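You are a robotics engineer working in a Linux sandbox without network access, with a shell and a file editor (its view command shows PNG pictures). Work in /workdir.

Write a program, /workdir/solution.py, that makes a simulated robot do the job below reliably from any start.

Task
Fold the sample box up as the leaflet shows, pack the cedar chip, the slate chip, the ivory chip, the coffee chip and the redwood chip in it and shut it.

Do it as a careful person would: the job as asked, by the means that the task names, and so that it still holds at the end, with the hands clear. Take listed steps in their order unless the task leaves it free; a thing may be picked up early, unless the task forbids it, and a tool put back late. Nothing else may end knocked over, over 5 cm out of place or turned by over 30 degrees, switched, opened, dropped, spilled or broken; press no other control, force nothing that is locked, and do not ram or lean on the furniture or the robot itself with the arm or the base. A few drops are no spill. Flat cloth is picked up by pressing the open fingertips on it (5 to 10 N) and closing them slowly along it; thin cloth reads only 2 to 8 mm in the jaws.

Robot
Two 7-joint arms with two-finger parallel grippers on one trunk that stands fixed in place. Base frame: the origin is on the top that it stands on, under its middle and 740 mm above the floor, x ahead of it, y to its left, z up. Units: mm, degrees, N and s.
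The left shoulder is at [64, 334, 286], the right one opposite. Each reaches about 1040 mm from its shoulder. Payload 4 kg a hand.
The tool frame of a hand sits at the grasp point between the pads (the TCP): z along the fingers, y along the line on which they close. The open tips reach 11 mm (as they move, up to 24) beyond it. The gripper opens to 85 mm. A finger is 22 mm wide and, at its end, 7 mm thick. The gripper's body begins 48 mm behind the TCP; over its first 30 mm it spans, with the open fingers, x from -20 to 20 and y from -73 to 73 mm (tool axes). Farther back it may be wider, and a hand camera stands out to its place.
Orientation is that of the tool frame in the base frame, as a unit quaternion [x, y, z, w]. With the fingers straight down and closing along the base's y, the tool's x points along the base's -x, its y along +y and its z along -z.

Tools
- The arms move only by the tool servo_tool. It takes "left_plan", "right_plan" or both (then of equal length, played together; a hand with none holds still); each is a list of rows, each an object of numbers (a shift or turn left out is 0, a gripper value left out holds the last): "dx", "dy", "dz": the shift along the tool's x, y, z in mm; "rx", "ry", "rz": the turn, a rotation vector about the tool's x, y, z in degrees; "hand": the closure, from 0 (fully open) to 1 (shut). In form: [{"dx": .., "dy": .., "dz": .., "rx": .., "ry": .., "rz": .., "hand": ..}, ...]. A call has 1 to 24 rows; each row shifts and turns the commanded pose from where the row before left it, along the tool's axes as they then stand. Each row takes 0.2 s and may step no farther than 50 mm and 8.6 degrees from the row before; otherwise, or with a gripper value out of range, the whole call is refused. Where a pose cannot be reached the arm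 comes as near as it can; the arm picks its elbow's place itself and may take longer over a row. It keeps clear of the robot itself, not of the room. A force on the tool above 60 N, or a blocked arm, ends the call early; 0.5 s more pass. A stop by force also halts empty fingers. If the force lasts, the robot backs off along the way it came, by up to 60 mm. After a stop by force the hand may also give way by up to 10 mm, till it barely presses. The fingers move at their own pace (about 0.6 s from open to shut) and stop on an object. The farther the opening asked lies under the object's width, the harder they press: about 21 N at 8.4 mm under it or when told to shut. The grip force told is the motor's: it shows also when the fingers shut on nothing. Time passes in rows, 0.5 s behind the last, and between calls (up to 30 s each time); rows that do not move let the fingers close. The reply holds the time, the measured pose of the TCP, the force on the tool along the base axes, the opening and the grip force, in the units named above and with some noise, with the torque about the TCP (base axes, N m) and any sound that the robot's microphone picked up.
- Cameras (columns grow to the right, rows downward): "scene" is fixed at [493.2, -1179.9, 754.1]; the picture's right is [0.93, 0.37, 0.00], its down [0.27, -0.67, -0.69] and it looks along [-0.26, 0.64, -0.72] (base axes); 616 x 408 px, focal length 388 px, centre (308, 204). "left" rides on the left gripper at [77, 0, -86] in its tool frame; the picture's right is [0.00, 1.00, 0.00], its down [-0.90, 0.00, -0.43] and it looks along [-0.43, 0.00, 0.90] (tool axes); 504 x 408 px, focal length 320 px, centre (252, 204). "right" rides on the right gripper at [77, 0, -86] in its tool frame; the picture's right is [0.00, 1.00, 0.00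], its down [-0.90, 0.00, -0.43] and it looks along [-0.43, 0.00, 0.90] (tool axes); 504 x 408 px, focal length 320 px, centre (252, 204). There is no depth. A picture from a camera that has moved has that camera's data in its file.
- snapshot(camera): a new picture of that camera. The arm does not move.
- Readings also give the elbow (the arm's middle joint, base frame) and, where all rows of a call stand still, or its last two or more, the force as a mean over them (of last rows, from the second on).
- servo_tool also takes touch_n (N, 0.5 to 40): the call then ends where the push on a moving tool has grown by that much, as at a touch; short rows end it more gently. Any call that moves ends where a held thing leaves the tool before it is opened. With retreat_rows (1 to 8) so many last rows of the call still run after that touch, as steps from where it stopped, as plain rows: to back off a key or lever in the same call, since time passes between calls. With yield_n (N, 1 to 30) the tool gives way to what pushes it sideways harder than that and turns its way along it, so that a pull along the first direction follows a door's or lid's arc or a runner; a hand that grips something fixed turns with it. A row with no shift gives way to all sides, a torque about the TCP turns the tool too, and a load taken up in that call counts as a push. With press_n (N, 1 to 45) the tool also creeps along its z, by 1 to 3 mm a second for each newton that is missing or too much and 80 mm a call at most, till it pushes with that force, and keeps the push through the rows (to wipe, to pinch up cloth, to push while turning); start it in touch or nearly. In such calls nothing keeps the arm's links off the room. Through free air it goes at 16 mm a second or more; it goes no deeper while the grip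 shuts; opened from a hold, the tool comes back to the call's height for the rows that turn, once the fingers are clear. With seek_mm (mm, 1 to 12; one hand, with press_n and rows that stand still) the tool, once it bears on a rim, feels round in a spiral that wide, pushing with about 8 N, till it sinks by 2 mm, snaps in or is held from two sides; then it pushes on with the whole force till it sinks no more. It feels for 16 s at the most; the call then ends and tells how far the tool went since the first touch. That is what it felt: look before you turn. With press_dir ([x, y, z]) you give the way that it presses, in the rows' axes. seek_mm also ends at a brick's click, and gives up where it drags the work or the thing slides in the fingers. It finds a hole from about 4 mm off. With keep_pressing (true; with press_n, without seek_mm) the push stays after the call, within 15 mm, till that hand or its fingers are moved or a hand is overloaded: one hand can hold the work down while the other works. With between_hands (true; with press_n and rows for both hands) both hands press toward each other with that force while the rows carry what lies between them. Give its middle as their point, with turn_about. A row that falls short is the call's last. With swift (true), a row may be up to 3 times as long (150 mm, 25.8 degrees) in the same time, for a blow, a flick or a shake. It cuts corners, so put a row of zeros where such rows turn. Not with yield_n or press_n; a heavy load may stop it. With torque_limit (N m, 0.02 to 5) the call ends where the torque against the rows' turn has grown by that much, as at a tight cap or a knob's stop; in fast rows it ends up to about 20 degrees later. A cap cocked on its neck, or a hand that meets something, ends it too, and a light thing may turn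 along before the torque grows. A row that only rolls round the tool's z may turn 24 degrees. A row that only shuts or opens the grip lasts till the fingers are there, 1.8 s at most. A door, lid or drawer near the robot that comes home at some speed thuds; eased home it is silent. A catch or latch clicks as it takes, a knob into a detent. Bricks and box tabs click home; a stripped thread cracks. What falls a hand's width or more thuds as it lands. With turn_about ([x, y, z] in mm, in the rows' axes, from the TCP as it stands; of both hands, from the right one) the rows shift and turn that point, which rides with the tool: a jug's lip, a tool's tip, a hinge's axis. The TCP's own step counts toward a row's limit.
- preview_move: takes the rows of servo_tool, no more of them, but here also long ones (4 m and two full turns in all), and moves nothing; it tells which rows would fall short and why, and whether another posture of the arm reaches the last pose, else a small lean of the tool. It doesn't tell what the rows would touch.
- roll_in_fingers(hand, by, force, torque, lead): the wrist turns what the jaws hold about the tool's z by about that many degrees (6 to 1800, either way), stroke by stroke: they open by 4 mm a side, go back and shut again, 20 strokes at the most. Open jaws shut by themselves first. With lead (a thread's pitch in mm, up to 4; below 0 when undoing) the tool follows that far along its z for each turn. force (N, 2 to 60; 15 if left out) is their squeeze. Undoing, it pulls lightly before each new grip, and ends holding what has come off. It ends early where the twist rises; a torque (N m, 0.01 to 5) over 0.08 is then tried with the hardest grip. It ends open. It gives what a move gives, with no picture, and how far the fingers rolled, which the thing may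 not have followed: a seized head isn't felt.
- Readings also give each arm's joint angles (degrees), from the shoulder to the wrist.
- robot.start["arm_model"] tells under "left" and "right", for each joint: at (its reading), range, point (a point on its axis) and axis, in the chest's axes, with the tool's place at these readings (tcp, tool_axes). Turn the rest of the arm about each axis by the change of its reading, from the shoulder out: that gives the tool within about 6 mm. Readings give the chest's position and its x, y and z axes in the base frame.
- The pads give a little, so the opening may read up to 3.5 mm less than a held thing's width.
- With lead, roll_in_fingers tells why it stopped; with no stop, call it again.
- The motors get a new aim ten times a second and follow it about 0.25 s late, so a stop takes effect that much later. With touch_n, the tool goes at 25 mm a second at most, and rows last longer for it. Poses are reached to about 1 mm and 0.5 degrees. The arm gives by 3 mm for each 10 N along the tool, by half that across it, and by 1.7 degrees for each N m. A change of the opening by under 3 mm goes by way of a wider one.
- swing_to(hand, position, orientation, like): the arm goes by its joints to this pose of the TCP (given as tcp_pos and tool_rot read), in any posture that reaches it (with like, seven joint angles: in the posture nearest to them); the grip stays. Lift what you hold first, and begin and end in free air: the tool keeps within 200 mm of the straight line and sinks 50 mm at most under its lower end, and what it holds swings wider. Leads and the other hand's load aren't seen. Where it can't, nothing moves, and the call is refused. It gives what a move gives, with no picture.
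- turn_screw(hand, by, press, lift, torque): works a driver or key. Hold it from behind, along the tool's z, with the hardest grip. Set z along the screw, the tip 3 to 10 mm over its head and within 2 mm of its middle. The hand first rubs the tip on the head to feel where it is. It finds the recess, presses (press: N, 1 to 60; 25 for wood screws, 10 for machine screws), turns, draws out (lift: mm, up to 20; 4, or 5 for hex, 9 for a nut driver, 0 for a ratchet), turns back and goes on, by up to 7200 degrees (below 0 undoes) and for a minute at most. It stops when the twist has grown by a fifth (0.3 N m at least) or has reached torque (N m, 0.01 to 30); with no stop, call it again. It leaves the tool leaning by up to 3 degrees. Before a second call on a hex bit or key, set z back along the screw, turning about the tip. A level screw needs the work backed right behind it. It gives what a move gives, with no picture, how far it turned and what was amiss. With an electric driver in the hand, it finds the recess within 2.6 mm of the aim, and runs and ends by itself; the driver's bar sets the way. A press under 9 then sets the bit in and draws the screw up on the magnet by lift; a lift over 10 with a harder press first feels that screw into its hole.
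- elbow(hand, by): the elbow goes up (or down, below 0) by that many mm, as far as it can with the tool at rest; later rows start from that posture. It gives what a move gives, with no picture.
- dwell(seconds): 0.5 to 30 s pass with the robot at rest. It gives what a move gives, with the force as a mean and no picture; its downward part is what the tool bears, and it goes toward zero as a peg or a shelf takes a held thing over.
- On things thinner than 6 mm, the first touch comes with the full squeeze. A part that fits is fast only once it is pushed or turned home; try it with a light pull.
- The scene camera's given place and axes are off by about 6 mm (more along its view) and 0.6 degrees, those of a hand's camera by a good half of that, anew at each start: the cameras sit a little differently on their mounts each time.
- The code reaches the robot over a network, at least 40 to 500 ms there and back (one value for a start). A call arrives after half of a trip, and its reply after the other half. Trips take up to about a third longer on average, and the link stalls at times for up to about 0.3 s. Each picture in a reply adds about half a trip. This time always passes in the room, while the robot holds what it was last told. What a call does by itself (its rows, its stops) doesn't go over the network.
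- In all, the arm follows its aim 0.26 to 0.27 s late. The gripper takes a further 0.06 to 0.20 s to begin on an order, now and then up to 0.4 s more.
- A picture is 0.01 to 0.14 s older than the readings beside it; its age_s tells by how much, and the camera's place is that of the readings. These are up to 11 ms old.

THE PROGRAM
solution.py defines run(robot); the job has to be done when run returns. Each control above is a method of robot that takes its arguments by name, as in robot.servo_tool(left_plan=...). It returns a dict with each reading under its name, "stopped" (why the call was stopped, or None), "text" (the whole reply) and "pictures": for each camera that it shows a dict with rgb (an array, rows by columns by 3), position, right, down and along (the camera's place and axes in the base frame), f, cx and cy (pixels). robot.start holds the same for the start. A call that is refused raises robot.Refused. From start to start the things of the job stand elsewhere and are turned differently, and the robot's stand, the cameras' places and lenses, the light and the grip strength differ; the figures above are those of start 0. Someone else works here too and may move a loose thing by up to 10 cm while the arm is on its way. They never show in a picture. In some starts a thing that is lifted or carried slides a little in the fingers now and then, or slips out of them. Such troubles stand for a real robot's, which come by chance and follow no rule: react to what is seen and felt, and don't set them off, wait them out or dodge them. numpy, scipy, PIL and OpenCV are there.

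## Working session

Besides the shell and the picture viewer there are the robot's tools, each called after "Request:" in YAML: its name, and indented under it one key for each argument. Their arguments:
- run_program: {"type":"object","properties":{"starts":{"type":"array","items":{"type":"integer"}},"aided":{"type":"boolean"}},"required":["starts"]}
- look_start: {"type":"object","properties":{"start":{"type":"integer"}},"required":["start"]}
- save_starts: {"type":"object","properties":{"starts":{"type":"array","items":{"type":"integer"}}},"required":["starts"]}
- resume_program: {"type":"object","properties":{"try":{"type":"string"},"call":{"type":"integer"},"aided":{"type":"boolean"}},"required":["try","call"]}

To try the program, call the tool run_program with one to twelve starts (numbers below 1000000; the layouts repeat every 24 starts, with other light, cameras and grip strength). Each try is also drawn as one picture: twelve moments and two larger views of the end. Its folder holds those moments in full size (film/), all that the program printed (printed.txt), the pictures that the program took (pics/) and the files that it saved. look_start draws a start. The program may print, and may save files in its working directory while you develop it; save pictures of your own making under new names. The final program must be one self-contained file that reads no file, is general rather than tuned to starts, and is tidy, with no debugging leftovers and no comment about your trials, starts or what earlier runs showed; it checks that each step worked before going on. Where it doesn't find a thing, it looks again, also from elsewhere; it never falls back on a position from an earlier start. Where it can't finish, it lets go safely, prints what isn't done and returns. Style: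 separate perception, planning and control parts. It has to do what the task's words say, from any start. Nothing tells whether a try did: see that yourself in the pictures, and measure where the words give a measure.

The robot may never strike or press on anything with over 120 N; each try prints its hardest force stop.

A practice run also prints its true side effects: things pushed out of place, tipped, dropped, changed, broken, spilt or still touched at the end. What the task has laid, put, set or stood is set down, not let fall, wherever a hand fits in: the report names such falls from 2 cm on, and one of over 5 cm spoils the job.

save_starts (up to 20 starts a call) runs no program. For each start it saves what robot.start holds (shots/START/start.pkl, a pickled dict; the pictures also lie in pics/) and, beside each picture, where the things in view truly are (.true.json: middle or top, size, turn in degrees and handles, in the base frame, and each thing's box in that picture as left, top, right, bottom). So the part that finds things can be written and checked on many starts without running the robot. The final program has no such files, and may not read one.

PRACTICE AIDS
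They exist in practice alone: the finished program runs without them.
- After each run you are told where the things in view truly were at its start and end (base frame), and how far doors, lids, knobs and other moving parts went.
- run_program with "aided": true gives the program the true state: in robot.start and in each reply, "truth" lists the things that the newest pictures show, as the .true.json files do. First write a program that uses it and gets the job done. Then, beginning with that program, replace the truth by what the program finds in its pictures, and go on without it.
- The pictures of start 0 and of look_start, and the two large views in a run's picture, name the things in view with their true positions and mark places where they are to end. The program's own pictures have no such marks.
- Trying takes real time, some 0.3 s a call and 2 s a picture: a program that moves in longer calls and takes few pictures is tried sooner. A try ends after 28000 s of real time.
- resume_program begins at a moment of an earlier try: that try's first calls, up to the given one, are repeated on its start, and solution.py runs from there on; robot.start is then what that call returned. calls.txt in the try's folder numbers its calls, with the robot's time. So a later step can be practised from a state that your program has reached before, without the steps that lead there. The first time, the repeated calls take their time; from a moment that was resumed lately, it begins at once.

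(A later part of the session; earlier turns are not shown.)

Request:
run_program:
  starts: [2,6,14,4,9,17]
  aided: true

```text
start 2: the program ran to its end; ended at 1622 s after 685 calls; force stops 0; side effects: none; picture: runs/091_start2/film.png
truly, at the start (base frame, mm): sample box middle [285.0, -547.0, 2.0], turned -179.0 degrees; cedar chip middle [235.0, -258.0, 10.0], turned -21.0 degrees; sample box inside top [285.0, -548.0, 3.0], turned -179.0 degrees; slate chip middle [335.0, -249.0, 10.0], turned -178.0 degrees; ivory chip middle [273.0, -144.0, 10.0], turned 155.0 degrees; coffee chip middle [152.0, -151.0, 10.0], turned -4.0 degrees; redwood chip middle [144.0, -254.0, 10.0], turned -98.0 degrees; sample box left side middle [420.0, -544.0, 2.0], turned to 0.0 degrees (shut 90.0, open 0.0); sample box left back ear middle [422.0, -654.0, 2.0], turned to 0.0 degrees (shut 90.0, open 0.0); sample box left front ear middle [418.0, -431.0, 2.0], turned to -0.0 degrees (shut 90.0, open 0.0); sample box left lid wing middle [415.0, -763.0, 2.0], turned to 0.0 degrees (shut 90.0, open 0.0); sample box back wall middle [287.0, -657.0, 2.0], turned to -0.0 degrees (shut 90.0, open 0.0); sample box front wall middle [282.0, -436.0, 2.0], turned to -0.0 degrees (shut 90.0, open 0.0); sample box lid middle [289.0, -763.0, 2.0], turned to 0.0 degrees (shut 90.0, open 0.0); sample box wall top middle [282.0, -408.0, 2.0], turned to -0.0 degrees (shut 90.0, open 0.0); sample box inner wall middle [281.0, -382.0, 2.0], turned to -0.0 degrees (shut 90.0, open 0.0)
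truly, at the end (base frame, mm): sample box middle [330.0, -446.0, 2.0], turned -58.0 degrees; cedar chip middle [279.0, -416.0, 13.0], turned -57.0 degrees; sample box inside top [331.0, -445.0, 3.0], turned -58.0 degrees; slate chip middle [362.0, -426.0, 13.0], turned 122.0 degrees; coffee chip middle [281.0, -415.0, 32.0], turned 123.0 degrees; sample box lid middle [334.0, -444.0, 49.0], turned to 89.8 degrees (shut 90.0, open 0.0); sample box wall top middle [259.0, -490.0, 50.0], turned to 81.1 degrees (shut 90.0, open 0.0); sample box lid flap middle [267.0, -486.0, 29.0], turned to 96.3 degrees (shut 90.0, open 0.0); sample box inner wall middle [262.0, -488.0, 27.0], turned to 97.9 degrees (shut 90.0, open 0.0); sample box right lid wing middle [388.0, -537.0, 31.0], turned to 87.8 degrees (shut 90.0, open 0.0); sample box front wall middle [256.0, -492.0, 26.0], turned to 89.5 degrees (shut 90.0, open 0.0); sample box back wall middle [403.0, -400.0, 26.0], turned to 90.5 degrees (shut 90.0, open 0.0); sample box right side middle [389.0, -541.0, 26.0], turned to 89.9 degrees (shut 90.0, open 0.0); sample box left lid wing middle [274.0, -354.0, 31.0], turned to 87.8 degrees (shut 90.0, open 0.0); sample box left side middle [270.0, -352.0, 26.0], turned to 89.8 degrees (shut 90.0, open 0.0); green t-shirt middle [242.0, 54.0, 41.0], its own corners (two of the hem, then the upper outer ends) [[378.0, 10.0, 2.0], [242.0, 35.0, 1.0], [328.0, 131.0, 3.0], [312.0, -25.0, 1.0]], the middle of its top edge [102.0, 63.0, 9.0], 13% lying open
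truly, parts that move: sample box left side turns from 90 (shut) to 0 (open) degrees: 0 at the start, 0 to 147.1 on the way, 89.8 at the end; sample box left back ear turns from 90 (shut) to 0 (open) degrees: 0 at the start, -29.3 to 149.8 on the way, 90 at the end; sample box left front ear turns from 90 (shut) to 0 (open) degrees: -0 at the start, -29.4 to 140.7 on the way, 89.6 at the end; sample box left lid wing turns from 90 (shut) to 0 (open) degrees: 0 at the start, 0 to 90.9 on the way, 87.8 at the end; sample box back wall turns from 90 (shut) to 0 (open) degrees: -0 at the start, -2.4 to 90.5 on the way, 90.5 at the end; sample box front wall turns from 90 (shut) to 0 (open) degrees: -0 at the start, -0 to 90.1 on the way, 89.5 at the end; sample box lid turns from 90 (shut) to 0 (open) degrees: 0 at the start, -2.5 to 89.8 on the way, 89.8 at the end; sample box wall top turns from 90 (shut) to 0 (open) degrees: -0 at the start, -0 to 97.7 on the way, 81.1 at the end
DONE
calls 685 cpu 124 fw90 wt81 iw98 bw90 lid90 lf96 rs90 rfe90 rbe90 rlw88 ls90 lfe90 lbe90 llw88

start 6: the program ran to its end; ended at 887 s after 371 calls; force stops 1, the hardest at 60 N; side effects: none; picture: runs/091_start6/film.png
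truly, at the start (base frame, mm): sample box middle [204.0, -469.0, 2.0], turned 179.0 degrees; cedar chip middle [364.0, -170.0, 10.0], turned 81.0 degrees; slate chip middle [360.0, -3.0, 10.0], turned -80.0 degrees; ivory chip middle [244.0, -188.0, 10.0], turned 138.0 degrees; coffee chip middle [167.0, -73.0, 10.0], turned 65.0 degrees; redwood chip middle [103.0, -168.0, 10.0], turned 35.0 degrees; sample box left side middle [340.0, -471.0, 2.0], turned to 0.0 degrees (shut 90.0, open 0.0); sample box left front ear middle [341.0, -358.0, 2.0], turned to -0.0 degrees (shut 90.0, open 0.0); sample box left back ear middle [338.0, -581.0, 2.0], turned to 0.0 degrees (shut 90.0, open 0.0); green t-shirt middle [242.0, 154.0, 41.0], its own corners (two of the hem, then the upper outer ends) [[378.0, 110.0, 2.0], [242.0, 135.0, 1.0], [328.0, 231.0, 3.0], [312.0, 75.0, 1.0]], the middle of its top edge [102.0, 163.0, 9.0], 13% lying open; sample box front wall middle [206.0, -358.0, 2.0], turned to -0.0 degrees (shut 90.0, open 0.0); sample box left lid wing middle [327.0, -690.0, 2.0], turned to 0.0 degrees (shut 90.0, open 0.0); sample box back wall middle [203.0, -580.0, 2.0], turned to -0.0 degrees (shut 90.0, open 0.0); sample box wall top middle [206.0, -331.0, 2.0], turned to -0.0 degrees (shut 90.0, open 0.0); sample box inner wall middle [206.0, -304.0, 2.0], turned to -0.0 degrees (shut 90.0, open 0.0); sample box lid middle [201.0, -685.0, 2.0], turned to 0.0 degrees (shut 90.0, open 0.0)
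truly, at the end (base frame, mm): sample box middle [261.0, -346.0, 2.0], turned -147.0 degrees; cedar chip middle [364.0, -170.0, 10.0], turned 81.0 degrees; sample box inside top [262.0, -347.0, 3.0], turned -147.0 degrees; slate chip middle [360.0, -3.0, 10.0], turned -80.0 degrees; ivory chip middle [235.0, -173.0, 10.0], turned 124.0 degrees; coffee chip middle [167.0, -73.0, 10.0], turned 65.0 degrees; redwood chip middle [103.0, -168.0, 10.0], turned 35.0 degrees; sample box front wall middle [201.0, -254.0, 8.0], turned to 15.8 degrees (shut 90.0, open 0.0); sample box inner wall middle [196.0, -246.0, 38.0], turned to 62.8 degrees (shut 90.0, open 0.0); sample box wall top middle [188.0, -233.0, 18.0], turned to 53.5 degrees (shut 90.0, open 0.0); sample box left front ear middle [284.0, -229.0, 26.0], turned to 87.1 degrees (shut 90.0, open 0.0); sample box right front ear middle [145.0, -319.0, 26.0], turned to 84.4 degrees (shut 90.0, open 0.0); sample box left side middle [355.0, -284.0, 26.0], turned to 88.8 degrees (shut 90.0, open 0.0); sample box right side middle [167.0, -407.0, 26.0], turned to 88.6 degrees (shut 90.0, open 0.0); sample box back wall middle [322.0, -438.0, 2.0], turned to -0.1 degrees (shut 90.0, open 0.0); sample box left back ear middle [424.0, -367.0, 25.0], turned to -27.7 degrees (shut 90.0, open 0.0)
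truly, parts that move: sample box left side turns from 90 (shut) to 0 (open) degrees: 0 at the start, 0 to 153 on the way, 88.8 at the end; sample box left front ear turns from 90 (shut) to 0 (open) degrees: -0 at the start, -53.3 to 147.7 on the way, 87.1 at the end; sample box left back ear turns from 90 (shut) to 0 (open) degrees: 0 at the start, -53.3 to 0.3 on the way, -27.7 at the end; sample box front wall turns from 90 (shut) to 0 (open) degrees: -0 at the start, -0 to 89.8 on the way, 15.8 at the end; sample box left lid wing turns from 90 (shut) to 0 (open) degrees: 0 at the start, 0 to 0.6 on the way, 0.5 at the end; sample box back wall turns from 90 (shut) to 0 (open) degrees: -0 at the start, -2.8 to 0.4 on the way, -0.1 at the end; sample box wall top turns from 90 (shut) to 0 (open) degrees: -0 at the start, -0 to 97.8 on the way, 53.5 at the end; sample box inner wall turns from 90 (shut) to 0 (open) degrees: -0 at the start, -0 to 108.5 on the way, 62.8 at the end
FAIL <run_path>.Trouble: the wall top is not folded: the front wall is not double
calls 371 cpu 76 fw16 wt54 iw63 rs89 rfe84 rbe-28 ls89 lfe87 lbe-28

start 14: the program ran to its end; ended at 1688 s after 651 calls; force stops 0; side effects: none; picture: runs/091_start14/film.png
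truly, at the start (base frame, mm): sample box middle [506.0, -317.0, 2.0], turned -127.0 degrees; cedar chip middle [345.0, -90.0, 10.0], turned -42.0 degrees; sample box inside top [507.0, -318.0, 3.0], turned -127.0 degrees; slate chip middle [134.0, -145.0, 10.0], turned 45.0 degrees; ivory chip middle [385.0, 70.0, 10.0], turned 132.0 degrees; coffee chip middle [491.0, -56.0, 10.0], turned 165.0 degrees; redwood chip middle [259.0, -35.0, 10.0], turned 159.0 degrees; sample box left front ear middle [496.0, -141.0, 2.0], turned to 0.0 degrees (shut 90.0, open 0.0); sample box right back ear middle [514.0, -491.0, 2.0], turned to 0.0 degrees (shut 90.0, open 0.0); sample box right side middle [425.0, -425.0, 2.0], turned to -0.0 degrees (shut 90.0, open 0.0); sample box back wall middle [595.0, -383.0, 2.0], turned to -0.0 degrees (shut 90.0, open 0.0); leaflet middle [281.0, -500.0, 133.0], turned 149.0 degrees; sample box left side middle [587.0, -208.0, 2.0], turned to -0.0 degrees (shut 90.0, open 0.0); sample box right lid wing middle [607.0, -548.0, 2.0], turned to 0.0 degrees (shut 90.0, open 0.0); sample box lid middle [679.0, -446.0, 2.0], turned to 0.0 degrees (shut 90.0, open 0.0); sample box right front ear middle [335.0, -358.0, 2.0], turned to 0.0 degrees (shut 90.0, open 0.0)
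truly, at the end (base frame, mm): sample box middle [343.0, -187.0, 2.0], turned -30.0 degrees; sample box lid middle [347.0, -182.0, 69.0], turned to 75.9 degrees (shut 90.0, open 0.0); sample box lid flap middle [306.0, -253.0, 69.0], turned to 93.9 degrees (shut 90.0, open 0.0); sample box left lid wing middle [249.0, -135.0, 51.0], turned to 87.7 degrees (shut 90.0, open 0.0); sample box wall top middle [302.0, -260.0, 49.0], turned to 95.0 degrees (shut 90.0, open 0.0); sample box back wall middle [386.0, -112.0, 26.0], turned to 90.5 degrees (shut 90.0, open 0.0); sample box right lid wing middle [437.0, -241.0, 51.0], turned to 87.7 degrees (shut 90.0, open 0.0); sample box left side middle [246.0, -132.0, 26.0], turned to 89.8 degrees (shut 90.0, open 0.0); sample box front wall middle [300.0, -263.0, 26.0], turned to 89.4 degrees (shut 90.0, open 0.0); leaflet middle [281.0, -500.0, 133.0], turned 149.0 degrees; sample box right side middle [440.0, -243.0, 26.0], turned to 89.8 degrees (shut 90.0, open 0.0); green t-shirt middle [133.0, 138.0, 41.0], its own corners (two of the hem, then the upper outer ends) [[260.0, 204.0, 2.0], [146.0, 125.0, 1.0], [139.0, 254.0, 3.0], [238.0, 132.0, 1.0]], the middle of its top edge [28.0, 46.0, 9.0], 13% lying open
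truly, parts that move: sample box left front ear turns from 90 (shut) to 0 (open) degrees: 0 at the start, -27.9 to 144.8 on the way, 89.6 at the end; sample box right back ear turns from 90 (shut) to 0 (open) degrees: 0 at the start, -32.9 to 145 on the way, 90 at the end; sample box right side turns from 90 (shut) to 0 (open) degrees: -0 at the start, -0 to 147.8 on the way, 89.8 at the end; sample box back wall turns from 90 (shut) to 0 (open) degrees: -0 at the start, -2.1 to 90.5 on the way, 90.5 at the end; sample box left side turns from 90 (shut) to 0 (open) degrees: -0 at the start, -0 to 146.5 on the way, 89.8 at the end; sample box right lid wing turns from 90 (shut) to 0 (open) degrees: 0 at the start, 0 to 95.8 on the way, 87.7 at the end; sample box lid turns from 90 (shut) to 0 (open) degrees: 0 at the start, -2 to 76 on the way, 75.9 at the end; sample box right front ear turns from 90 (shut) to 0 (open) degrees: 0 at the start, -32.9 to 143.3 on the way, 89.6 at the end
FAIL <run_path>.Trouble: the lid is not folded: it stands at 76 degrees
calls 651 cpu 157 fw89 wt95 iw84 bw90 lid76 lf94 rs90 rfe90 rbe90 rlw88 ls90 lfe90 lbe86 llw88

start 4: the program ran to its end; ended at 2194 s after 855 calls; force stops 0; side effects: none; picture: runs/091_start4/film.png
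truly, at the start (base frame, mm): sample box middle [141.0, 637.0, 2.0], turned 155.0 degrees; cedar chip middle [166.0, 257.0, 10.0], turned -173.0 degrees; sample box inside top [140.0, 636.0, 3.0], turned 155.0 degrees; slate chip middle [284.0, 257.0, 10.0], turned -13.0 degrees; ivory chip middle [44.0, 221.0, 10.0], turned -70.0 degrees; coffee chip middle [376.0, 313.0, 10.0], turned -179.0 degrees; redwood chip middle [287.0, 351.0, 10.0], turned -73.0 degrees; leaflet middle [480.0, 654.0, 133.0], turned -81.0 degrees; sample box left side middle [264.0, 580.0, 2.0], turned to 0.0 degrees (shut 90.0, open 0.0); green t-shirt middle [158.0, 46.0, 41.0], its own corners (two of the hem, then the upper outer ends) [[21.0, 90.0, 2.0], [158.0, 65.0, 1.0], [72.0, -31.0, 3.0], [88.0, 125.0, 1.0]], the middle of its top edge [298.0, 37.0, 9.0], 13% lying open; sample box left front ear middle [311.0, 682.0, 2.0], turned to -0.0 degrees (shut 90.0, open 0.0); sample box left back ear middle [217.0, 480.0, 2.0], turned to 0.0 degrees (shut 90.0, open 0.0); sample box left lid wing middle [162.0, 385.0, 2.0], turned to 0.0 degrees (shut 90.0, open 0.0); sample box front wall middle [187.0, 738.0, 2.0], turned to -0.0 degrees (shut 90.0, open 0.0)
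truly, at the end (base frame, mm): sample box middle [62.0, 661.0, 2.0], turned -126.0 degrees; cedar chip middle [10.0, 632.0, 32.0], turned -125.0 degrees; sample box inside top [64.0, 660.0, 3.0], turned -126.0 degrees; slate chip middle [9.0, 634.0, 13.0], turned 54.0 degrees; ivory chip middle [44.0, 221.0, 10.0], turned -70.0 degrees; coffee chip middle [81.0, 711.0, 13.0], turned 54.0 degrees; redwood chip middle [93.0, 638.0, 13.0], turned 55.0 degrees; sample box wall top middle [-5.0, 710.0, 50.0], turned to 80.7 degrees (shut 90.0, open 0.0); sample box right back ear middle [82.0, 543.0, 25.0], turned to 86.1 degrees (shut 90.0, open 0.0); sample box right side middle [-3.0, 571.0, 26.0], turned to 90.1 degrees (shut 90.0, open 0.0); sample box back wall middle [151.0, 598.0, 11.0], turned to 23.5 degrees (shut 90.0, open 0.0); sample box left back ear middle [182.0, 680.0, 25.0], turned to 84.6 degrees (shut 90.0, open 0.0); sample box inner wall middle [-2.0, 708.0, 27.0], turned to 98.4 degrees (shut 90.0, open 0.0); sample box front wall middle [-8.0, 712.0, 26.0], turned to 89.5 degrees (shut 90.0, open 0.0); sample box left side middle [128.0, 752.0, 26.0], turned to 90.1 degrees (shut 90.0, open 0.0); sample box lid middle [230.0, 540.0, 51.0], turned to -1.7 degrees (shut 90.0, open 0.0)
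truly, parts that move: sample box left side turns from 90 (shut) to 0 (open) degrees: 0 at the start, 0 to 153.5 on the way, 90.1 at the end; sample box left front ear turns from 90 (shut) to 0 (open) degrees: -0 at the start, -55 to 142.6 on the way, 89.6 at the end; sample box left back ear turns from 90 (shut) to 0 (open) degrees: 0 at the start, -54.9 to 144.8 on the way, 84.6 at the end; sample box left lid wing turns from 90 (shut) to 0 (open) degrees: 0 at the start, 0 to 104.1 on the way, 59.4 at the end; sample box front wall turns from 90 (shut) to 0 (open) degrees: -0 at the start, -0 to 90.5 on the way, 89.5 at the end; sample box right side turns from 90 (shut) to 0 (open) degrees: 0 at the start, 0 to 150 on the way, 90.1 at the end; sample box back wall turns from 90 (shut) to 0 (open) degrees: -0 at the start, -2.4 to 65.9 on the way, 23.5 at the end; sample box right back ear turns from 90 (shut) to 0 (open) degrees: 0 at the start, -42 to 147.6 on the way, 86.1 at the end
FAIL <run_path>.Trouble: only 4 chips are in the box
calls 855 cpu 165 fw90 wt81 iw98 bw24 lf92 rs90 rfe90 rbe86 rlw60 ls90 lfe90 lbe85 llw59

start 9: the program ran to its end; ended at 1638 s after 728 calls; force stops 0; side effects: none; picture: runs/091_start9/film.png
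truly, at the start (base frame, mm): sample box middle [271.0, -547.0, 2.0], turned 163.0 degrees; cedar chip middle [398.0, -181.0, 10.0], turned -129.0 degrees; sample box inside top [271.0, -548.0, 3.0], turned 163.0 degrees; slate chip middle [97.0, -204.0, 10.0], turned -25.0 degrees; ivory chip middle [371.0, -291.0, 10.0], turned 32.0 degrees; coffee chip middle [284.0, -180.0, 10.0], turned -166.0 degrees; redwood chip middle [192.0, -137.0, 10.0], turned -117.0 degrees; green t-shirt middle [242.0, 54.0, 41.0], its own corners (two of the hem, then the upper outer ends) [[378.0, 10.0, 2.0], [242.0, 36.0, 1.0], [328.0, 131.0, 3.0], [312.0, -25.0, 1.0]], the middle of its top edge [102.0, 63.0, 9.0], 13% lying open; sample box left front ear middle [433.0, -478.0, 2.0], turned to -0.0 degrees (shut 90.0, open 0.0); sample box left side middle [401.0, -586.0, 2.0], turned to 0.0 degrees (shut 90.0, open 0.0); sample box front wall middle [303.0, -441.0, 2.0], turned to -0.0 degrees (shut 90.0, open 0.0); sample box wall top middle [311.0, -414.0, 2.0], turned to -0.0 degrees (shut 90.0, open 0.0); sample box inner wall middle [319.0, -389.0, 2.0], turned to -0.0 degrees (shut 90.0, open 0.0); sample box left back ear middle [369.0, -691.0, 2.0], turned to 0.0 degrees (shut 90.0, open 0.0); sample box back wall middle [239.0, -653.0, 2.0], turned to -0.0 degrees (shut 90.0, open 0.0); sample box right front ear middle [174.0, -400.0, 2.0], turned to -0.0 degrees (shut 90.0, open 0.0)
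truly, at the end (base frame, mm): sample box inside top [334.0, -286.0, 3.0], turned -47.0 degrees; sample box right side middle [410.0, -368.0, 26.0], turned to 89.9 degrees (shut 90.0, open 0.0); sample box right lid wing middle [409.0, -364.0, 27.0], turned to 87.8 degrees (shut 90.0, open 0.0); sample box lid middle [337.0, -284.0, 46.0], turned to 92.1 degrees (shut 90.0, open 0.0); sample box wall top middle [272.0, -344.0, 49.0], turned to 94.9 degrees (shut 90.0, open 0.0); sample box inner wall middle [275.0, -341.0, 25.0], turned to 84.2 degrees (shut 90.0, open 0.0); sample box lid flap middle [280.0, -337.0, 23.0], turned to 99.5 degrees (shut 90.0, open 0.0); sample box back wall middle [396.0, -228.0, 26.0], turned to 90.5 degrees (shut 90.0, open 0.0); sample box front wall middle [270.0, -346.0, 26.0], turned to 89.4 degrees (shut 90.0, open 0.0); sample box left side middle [257.0, -206.0, 26.0], turned to 89.7 degrees (shut 90.0, open 0.0); green t-shirt middle [242.0, 54.0, 41.0], its own corners (two of the hem, then the upper outer ends) [[378.0, 10.0, 2.0], [242.0, 36.0, 1.0], [328.0, 131.0, 3.0], [312.0, -25.0, 1.0]], the middle of its top edge [102.0, 63.0, 9.0], 13% lying open
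truly, parts that move: sample box left front ear turns from 90 (shut) to 0 (open) degrees: -0 at the start, -61.2 to 146.7 on the way, 89.6 at the end; sample box left side turns from 90 (shut) to 0 (open) degrees: 0 at the start, 0 to 155.4 on the way, 89.7 at the end; sample box front wall turns from 90 (shut) to 0 (open) degrees: -0 at the start, -0 to 90.5 on the way, 89.4 at the end; sample box wall top turns from 90 (shut) to 0 (open) degrees: -0 at the start, -0 to 97.1 on the way, 94.9 at the end; sample box inner wall turns from 90 (shut) to 0 (open) degrees: -0 at the start, -0 to 109.6 on the way, 84.2 at the end; sample box left back ear turns from 90 (shut) to 0 (open) degrees: 0 at the start, -61.2 to 142.5 on the way, 90 at the end; sample box back wall turns from 90 (shut) to 0 (open) degrees: -0 at the start, -0.3 to 90.5 on the way, 90.5 at the end; sample box right front ear turns from 90 (shut) to 0 (open) degrees: -0 at the start, -47.2 to 153.1 on the way, 89.6 at the end
DONE
calls 728 cpu 144 fw89 wt95 iw84 bw90 lid92 lf100 rs90 rfe90 rbe90 rlw88 ls90 lfe90 lbe90 llw88

start 17: the program ran to its end; ended at 1937 s after 808 calls; force stops 1, the hardest at 62 N; side effects: none; picture: runs/091_start17/film.png
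truly, at the start (base frame, mm): sample box middle [171.0, 545.0, 2.0], turned 33.0 degrees; cedar chip middle [132.0, 233.0, 10.0], turned 179.0 degrees; sample box inside top [170.0, 547.0, 3.0], turned 33.0 degrees; slate chip middle [5.0, 139.0, 10.0], turned 111.0 degrees; ivory chip middle [285.0, 213.0, 10.0], turned -100.0 degrees; coffee chip middle [147.0, 70.0, 10.0], turned 117.0 degrees; redwood chip middle [281.0, 84.0, 10.0], turned 153.0 degrees; leaflet middle [490.0, 461.0, 133.0], turned -96.0 degrees; sample box right front ear middle [346.0, 524.0, 2.0], turned to -0.0 degrees (shut 90.0, open 0.0); sample box right side middle [285.0, 619.0, 2.0], turned to 0.0 degrees (shut 90.0, open 0.0); sample box right back ear middle [225.0, 711.0, 2.0], turned to 0.0 degrees (shut 90.0, open 0.0); sample box front wall middle [231.0, 452.0, 2.0], turned to -0.0 degrees (shut 90.0, open 0.0); green t-shirt middle [158.0, -154.0, 41.0], its own corners (two of the hem, then the upper outer ends) [[22.0, -110.0, 2.0], [158.0, -136.0, 1.0], [72.0, -231.0, 3.0], [88.0, -75.0, 1.0]], the middle of its top edge [298.0, -163.0, 9.0], 13% lying open; sample box wall top middle [246.0, 429.0, 2.0], turned to 0.0 degrees (shut 90.0, open 0.0); sample box inner wall middle [261.0, 407.0, 2.0], turned to 0.0 degrees (shut 90.0, open 0.0); sample box back wall middle [111.0, 638.0, 2.0], turned to 0.0 degrees (shut 90.0, open 0.0)
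truly, at the end (base frame, mm): sample box middle [224.0, 176.0, 2.0], turned -125.0 degrees; cedar chip middle [179.0, 144.0, 13.0], turned -122.0 degrees; sample box inside top [225.0, 175.0, 3.0], turned -125.0 degrees; slate chip middle [182.0, 143.0, 32.0], turned -124.0 degrees; ivory chip middle [230.0, 229.0, 32.0], turned -123.0 degrees; coffee chip middle [239.0, 227.0, 13.0], turned 56.0 degrees; redwood chip middle [260.0, 149.0, 13.0], turned -125.0 degrees; leaflet middle [490.0, 461.0, 133.0], turned -96.0 degrees; sample box lid middle [229.0, 172.0, 70.0], turned to 75.4 degrees (shut 90.0, open 0.0); sample box lid flap middle [161.0, 220.0, 70.0], turned to 91.8 degrees (shut 90.0, open 0.0); sample box wall top middle [155.0, 224.0, 49.0], turned to 95.0 degrees (shut 90.0, open 0.0); sample box left lid wing middle [285.0, 264.0, 52.0], turned to 87.7 degrees (shut 90.0, open 0.0); sample box right lid wing middle [161.0, 88.0, 52.0], turned to 87.7 degrees (shut 90.0, open 0.0); sample box inner wall middle [158.0, 222.0, 25.0], turned to 84.1 degrees (shut 90.0, open 0.0); sample box front wall middle [153.0, 226.0, 26.0], turned to 89.4 degrees (shut 90.0, open 0.0); sample box left side middle [288.0, 267.0, 26.0], turned to 89.8 degrees (shut 90.0, open 0.0)
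truly, parts that move: sample box right front ear turns from 90 (shut) to 0 (open) degrees: -0 at the start, -32.7 to 140.9 on the way, 89.6 at the end; sample box right side turns from 90 (shut) to 0 (open) degrees: 0 at the start, 0 to 147.8 on the way, 89.8 at the end; sample box right back ear turns from 90 (shut) to 0 (open) degrees: 0 at the start, -32.6 to 154.2 on the way, 90 at the end; sample box front wall turns from 90 (shut) to 0 (open) degrees: -0 at the start, -0 to 90.5 on the way, 89.4 at the end; sample box wall top turns from 90 (shut) to 0 (open) degrees: 0 at the start, 0 to 98.1 on the way, 95 at the end; sample box inner wall turns from 90 (shut) to 0 (open) degrees: 0 at the start, 0 to 105.6 on the way, 84.1 at the end; sample box back wall turns from 90 (shut) to 0 (open) degrees: 0 at the start, -2.3 to 90.5 on the way, 90.4 at the end; sample box left side turns from 90 (shut) to 0 (open) degrees: 0 at the start, 0 to 153.9 on the way, 89.8 at the end
FAIL <run_path>.Trouble: the lid is not folded: it stands at 77 degrees
calls 808 cpu 160 fw89 wt95 iw84 bw90 lid75 lf92 rs90 rfe90 rbe90 rlw88 ls90 lfe90 lbe90 llw88
```

```bash
cd /workdir; ls; ls runs | tail -20; wc -l src/*.py dev/*.py; cat lg.sh; cat mk.sh; tail -5 /tmp/mem.txt
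```

```text
dev
lg.sh
mk.sh
pics
runs
shots
solution.py
src
start0
082_start6
083_start14
084_start14
085_start6
086_start14
086_start19
086_start2
086_start4
086_start6
086_start9
087_start19
088_start14
089_start19
090_start14
091_start14
091_start17
091_start2
091_start4
091_start6
091_start9
   231 src/a_geom.py
   496 src/b_see.py
   597 src/c_plan.py
   359 src/c_steps.py
   157 src/d_ctl.py
   644 src/e_job.py
    98 dev/aid.py
    66 dev/base.py
    30 dev/e1.py
    19 dev/e2.py
    35 dev/e3.py
    39 dev/e4.py
    36 dev/e5.py
    12 dev/e6.py
     8 dev/e7.py
    16 dev/evalsee.py
    38 dev/f1.py
    15 dev/f2.py
    17 dev/f3.py
    55 dev/fake.py
   588 dev/g0.py
    28 dev/g1.py
     4 dev/g2.py
     6 dev/g3.py
    26 dev/j1.py
     7 dev/j2.py
    34 dev/lib.py
    20 dev/m1.py
     7 dev/m2.py
     8 dev/off.py
    13 dev/p0.py
    21 dev/p1.py
    21 dev/p2.py
    14 dev/p3.py
    19 dev/p4.py
     6 dev/p5.py
    15 dev/p6.py
     9 dev/p7.py
    14 dev/rooms.py
    10 dev/see.py
    11 dev/sheet.py
    11 dev/show.py
    20 dev/survey.py
     5 dev/t1.py
    12 dev/view.py
  3897 total
#!/bin/bash
# lg.sh run_start [from line] [count] [width]
python3 - "$@" <<'P'
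import sys,re
t=open(f'/workdir/runs/{sys.argv[1]}/log.txt').read(); t=re.sub(r'\n    -> ',' -> ',t); t=t.split('Traceback')[0] if 'FAIL' in t else t
L=[]
for l in t.splitlines():
    l=re.sub(r"[',\[\]]",lambda m:'' if m.group() in "'," else m.group(),l); l=re.sub(r' +',' ',l).replace('; the commanded pose is now the measured one','')
    if len(sys.argv)<=5: l=l.split(' |')[0]
    L.append(l[:int(sys.argv[4]) if len(sys.argv)>4 else 130])
a=int(sys.argv[2]) if len(sys.argv)>2 else 0; n=int(sys.argv[3]) if len(sys.argv)>3 else 999
print('\n'.join(L[a:][:n]))
P
#!/bin/bash
cd /workdir; cat src/a_geom.py src/b_see.py src/c_plan.py src/c_steps.py src/d_ctl.py src/e_job.py $(for f in "$@"; do echo dev/$f.py; done) > solution.py; python -c "import ast;ast.parse(open('solution.py').read())"
07:12:06 368 3615 0.64 
07:12:11 368 3615 0.59 
07:12:16 370 3614 0.54 
07:12:21 374 3610 0.50 
07:12:26 375 3609 0.46 
```

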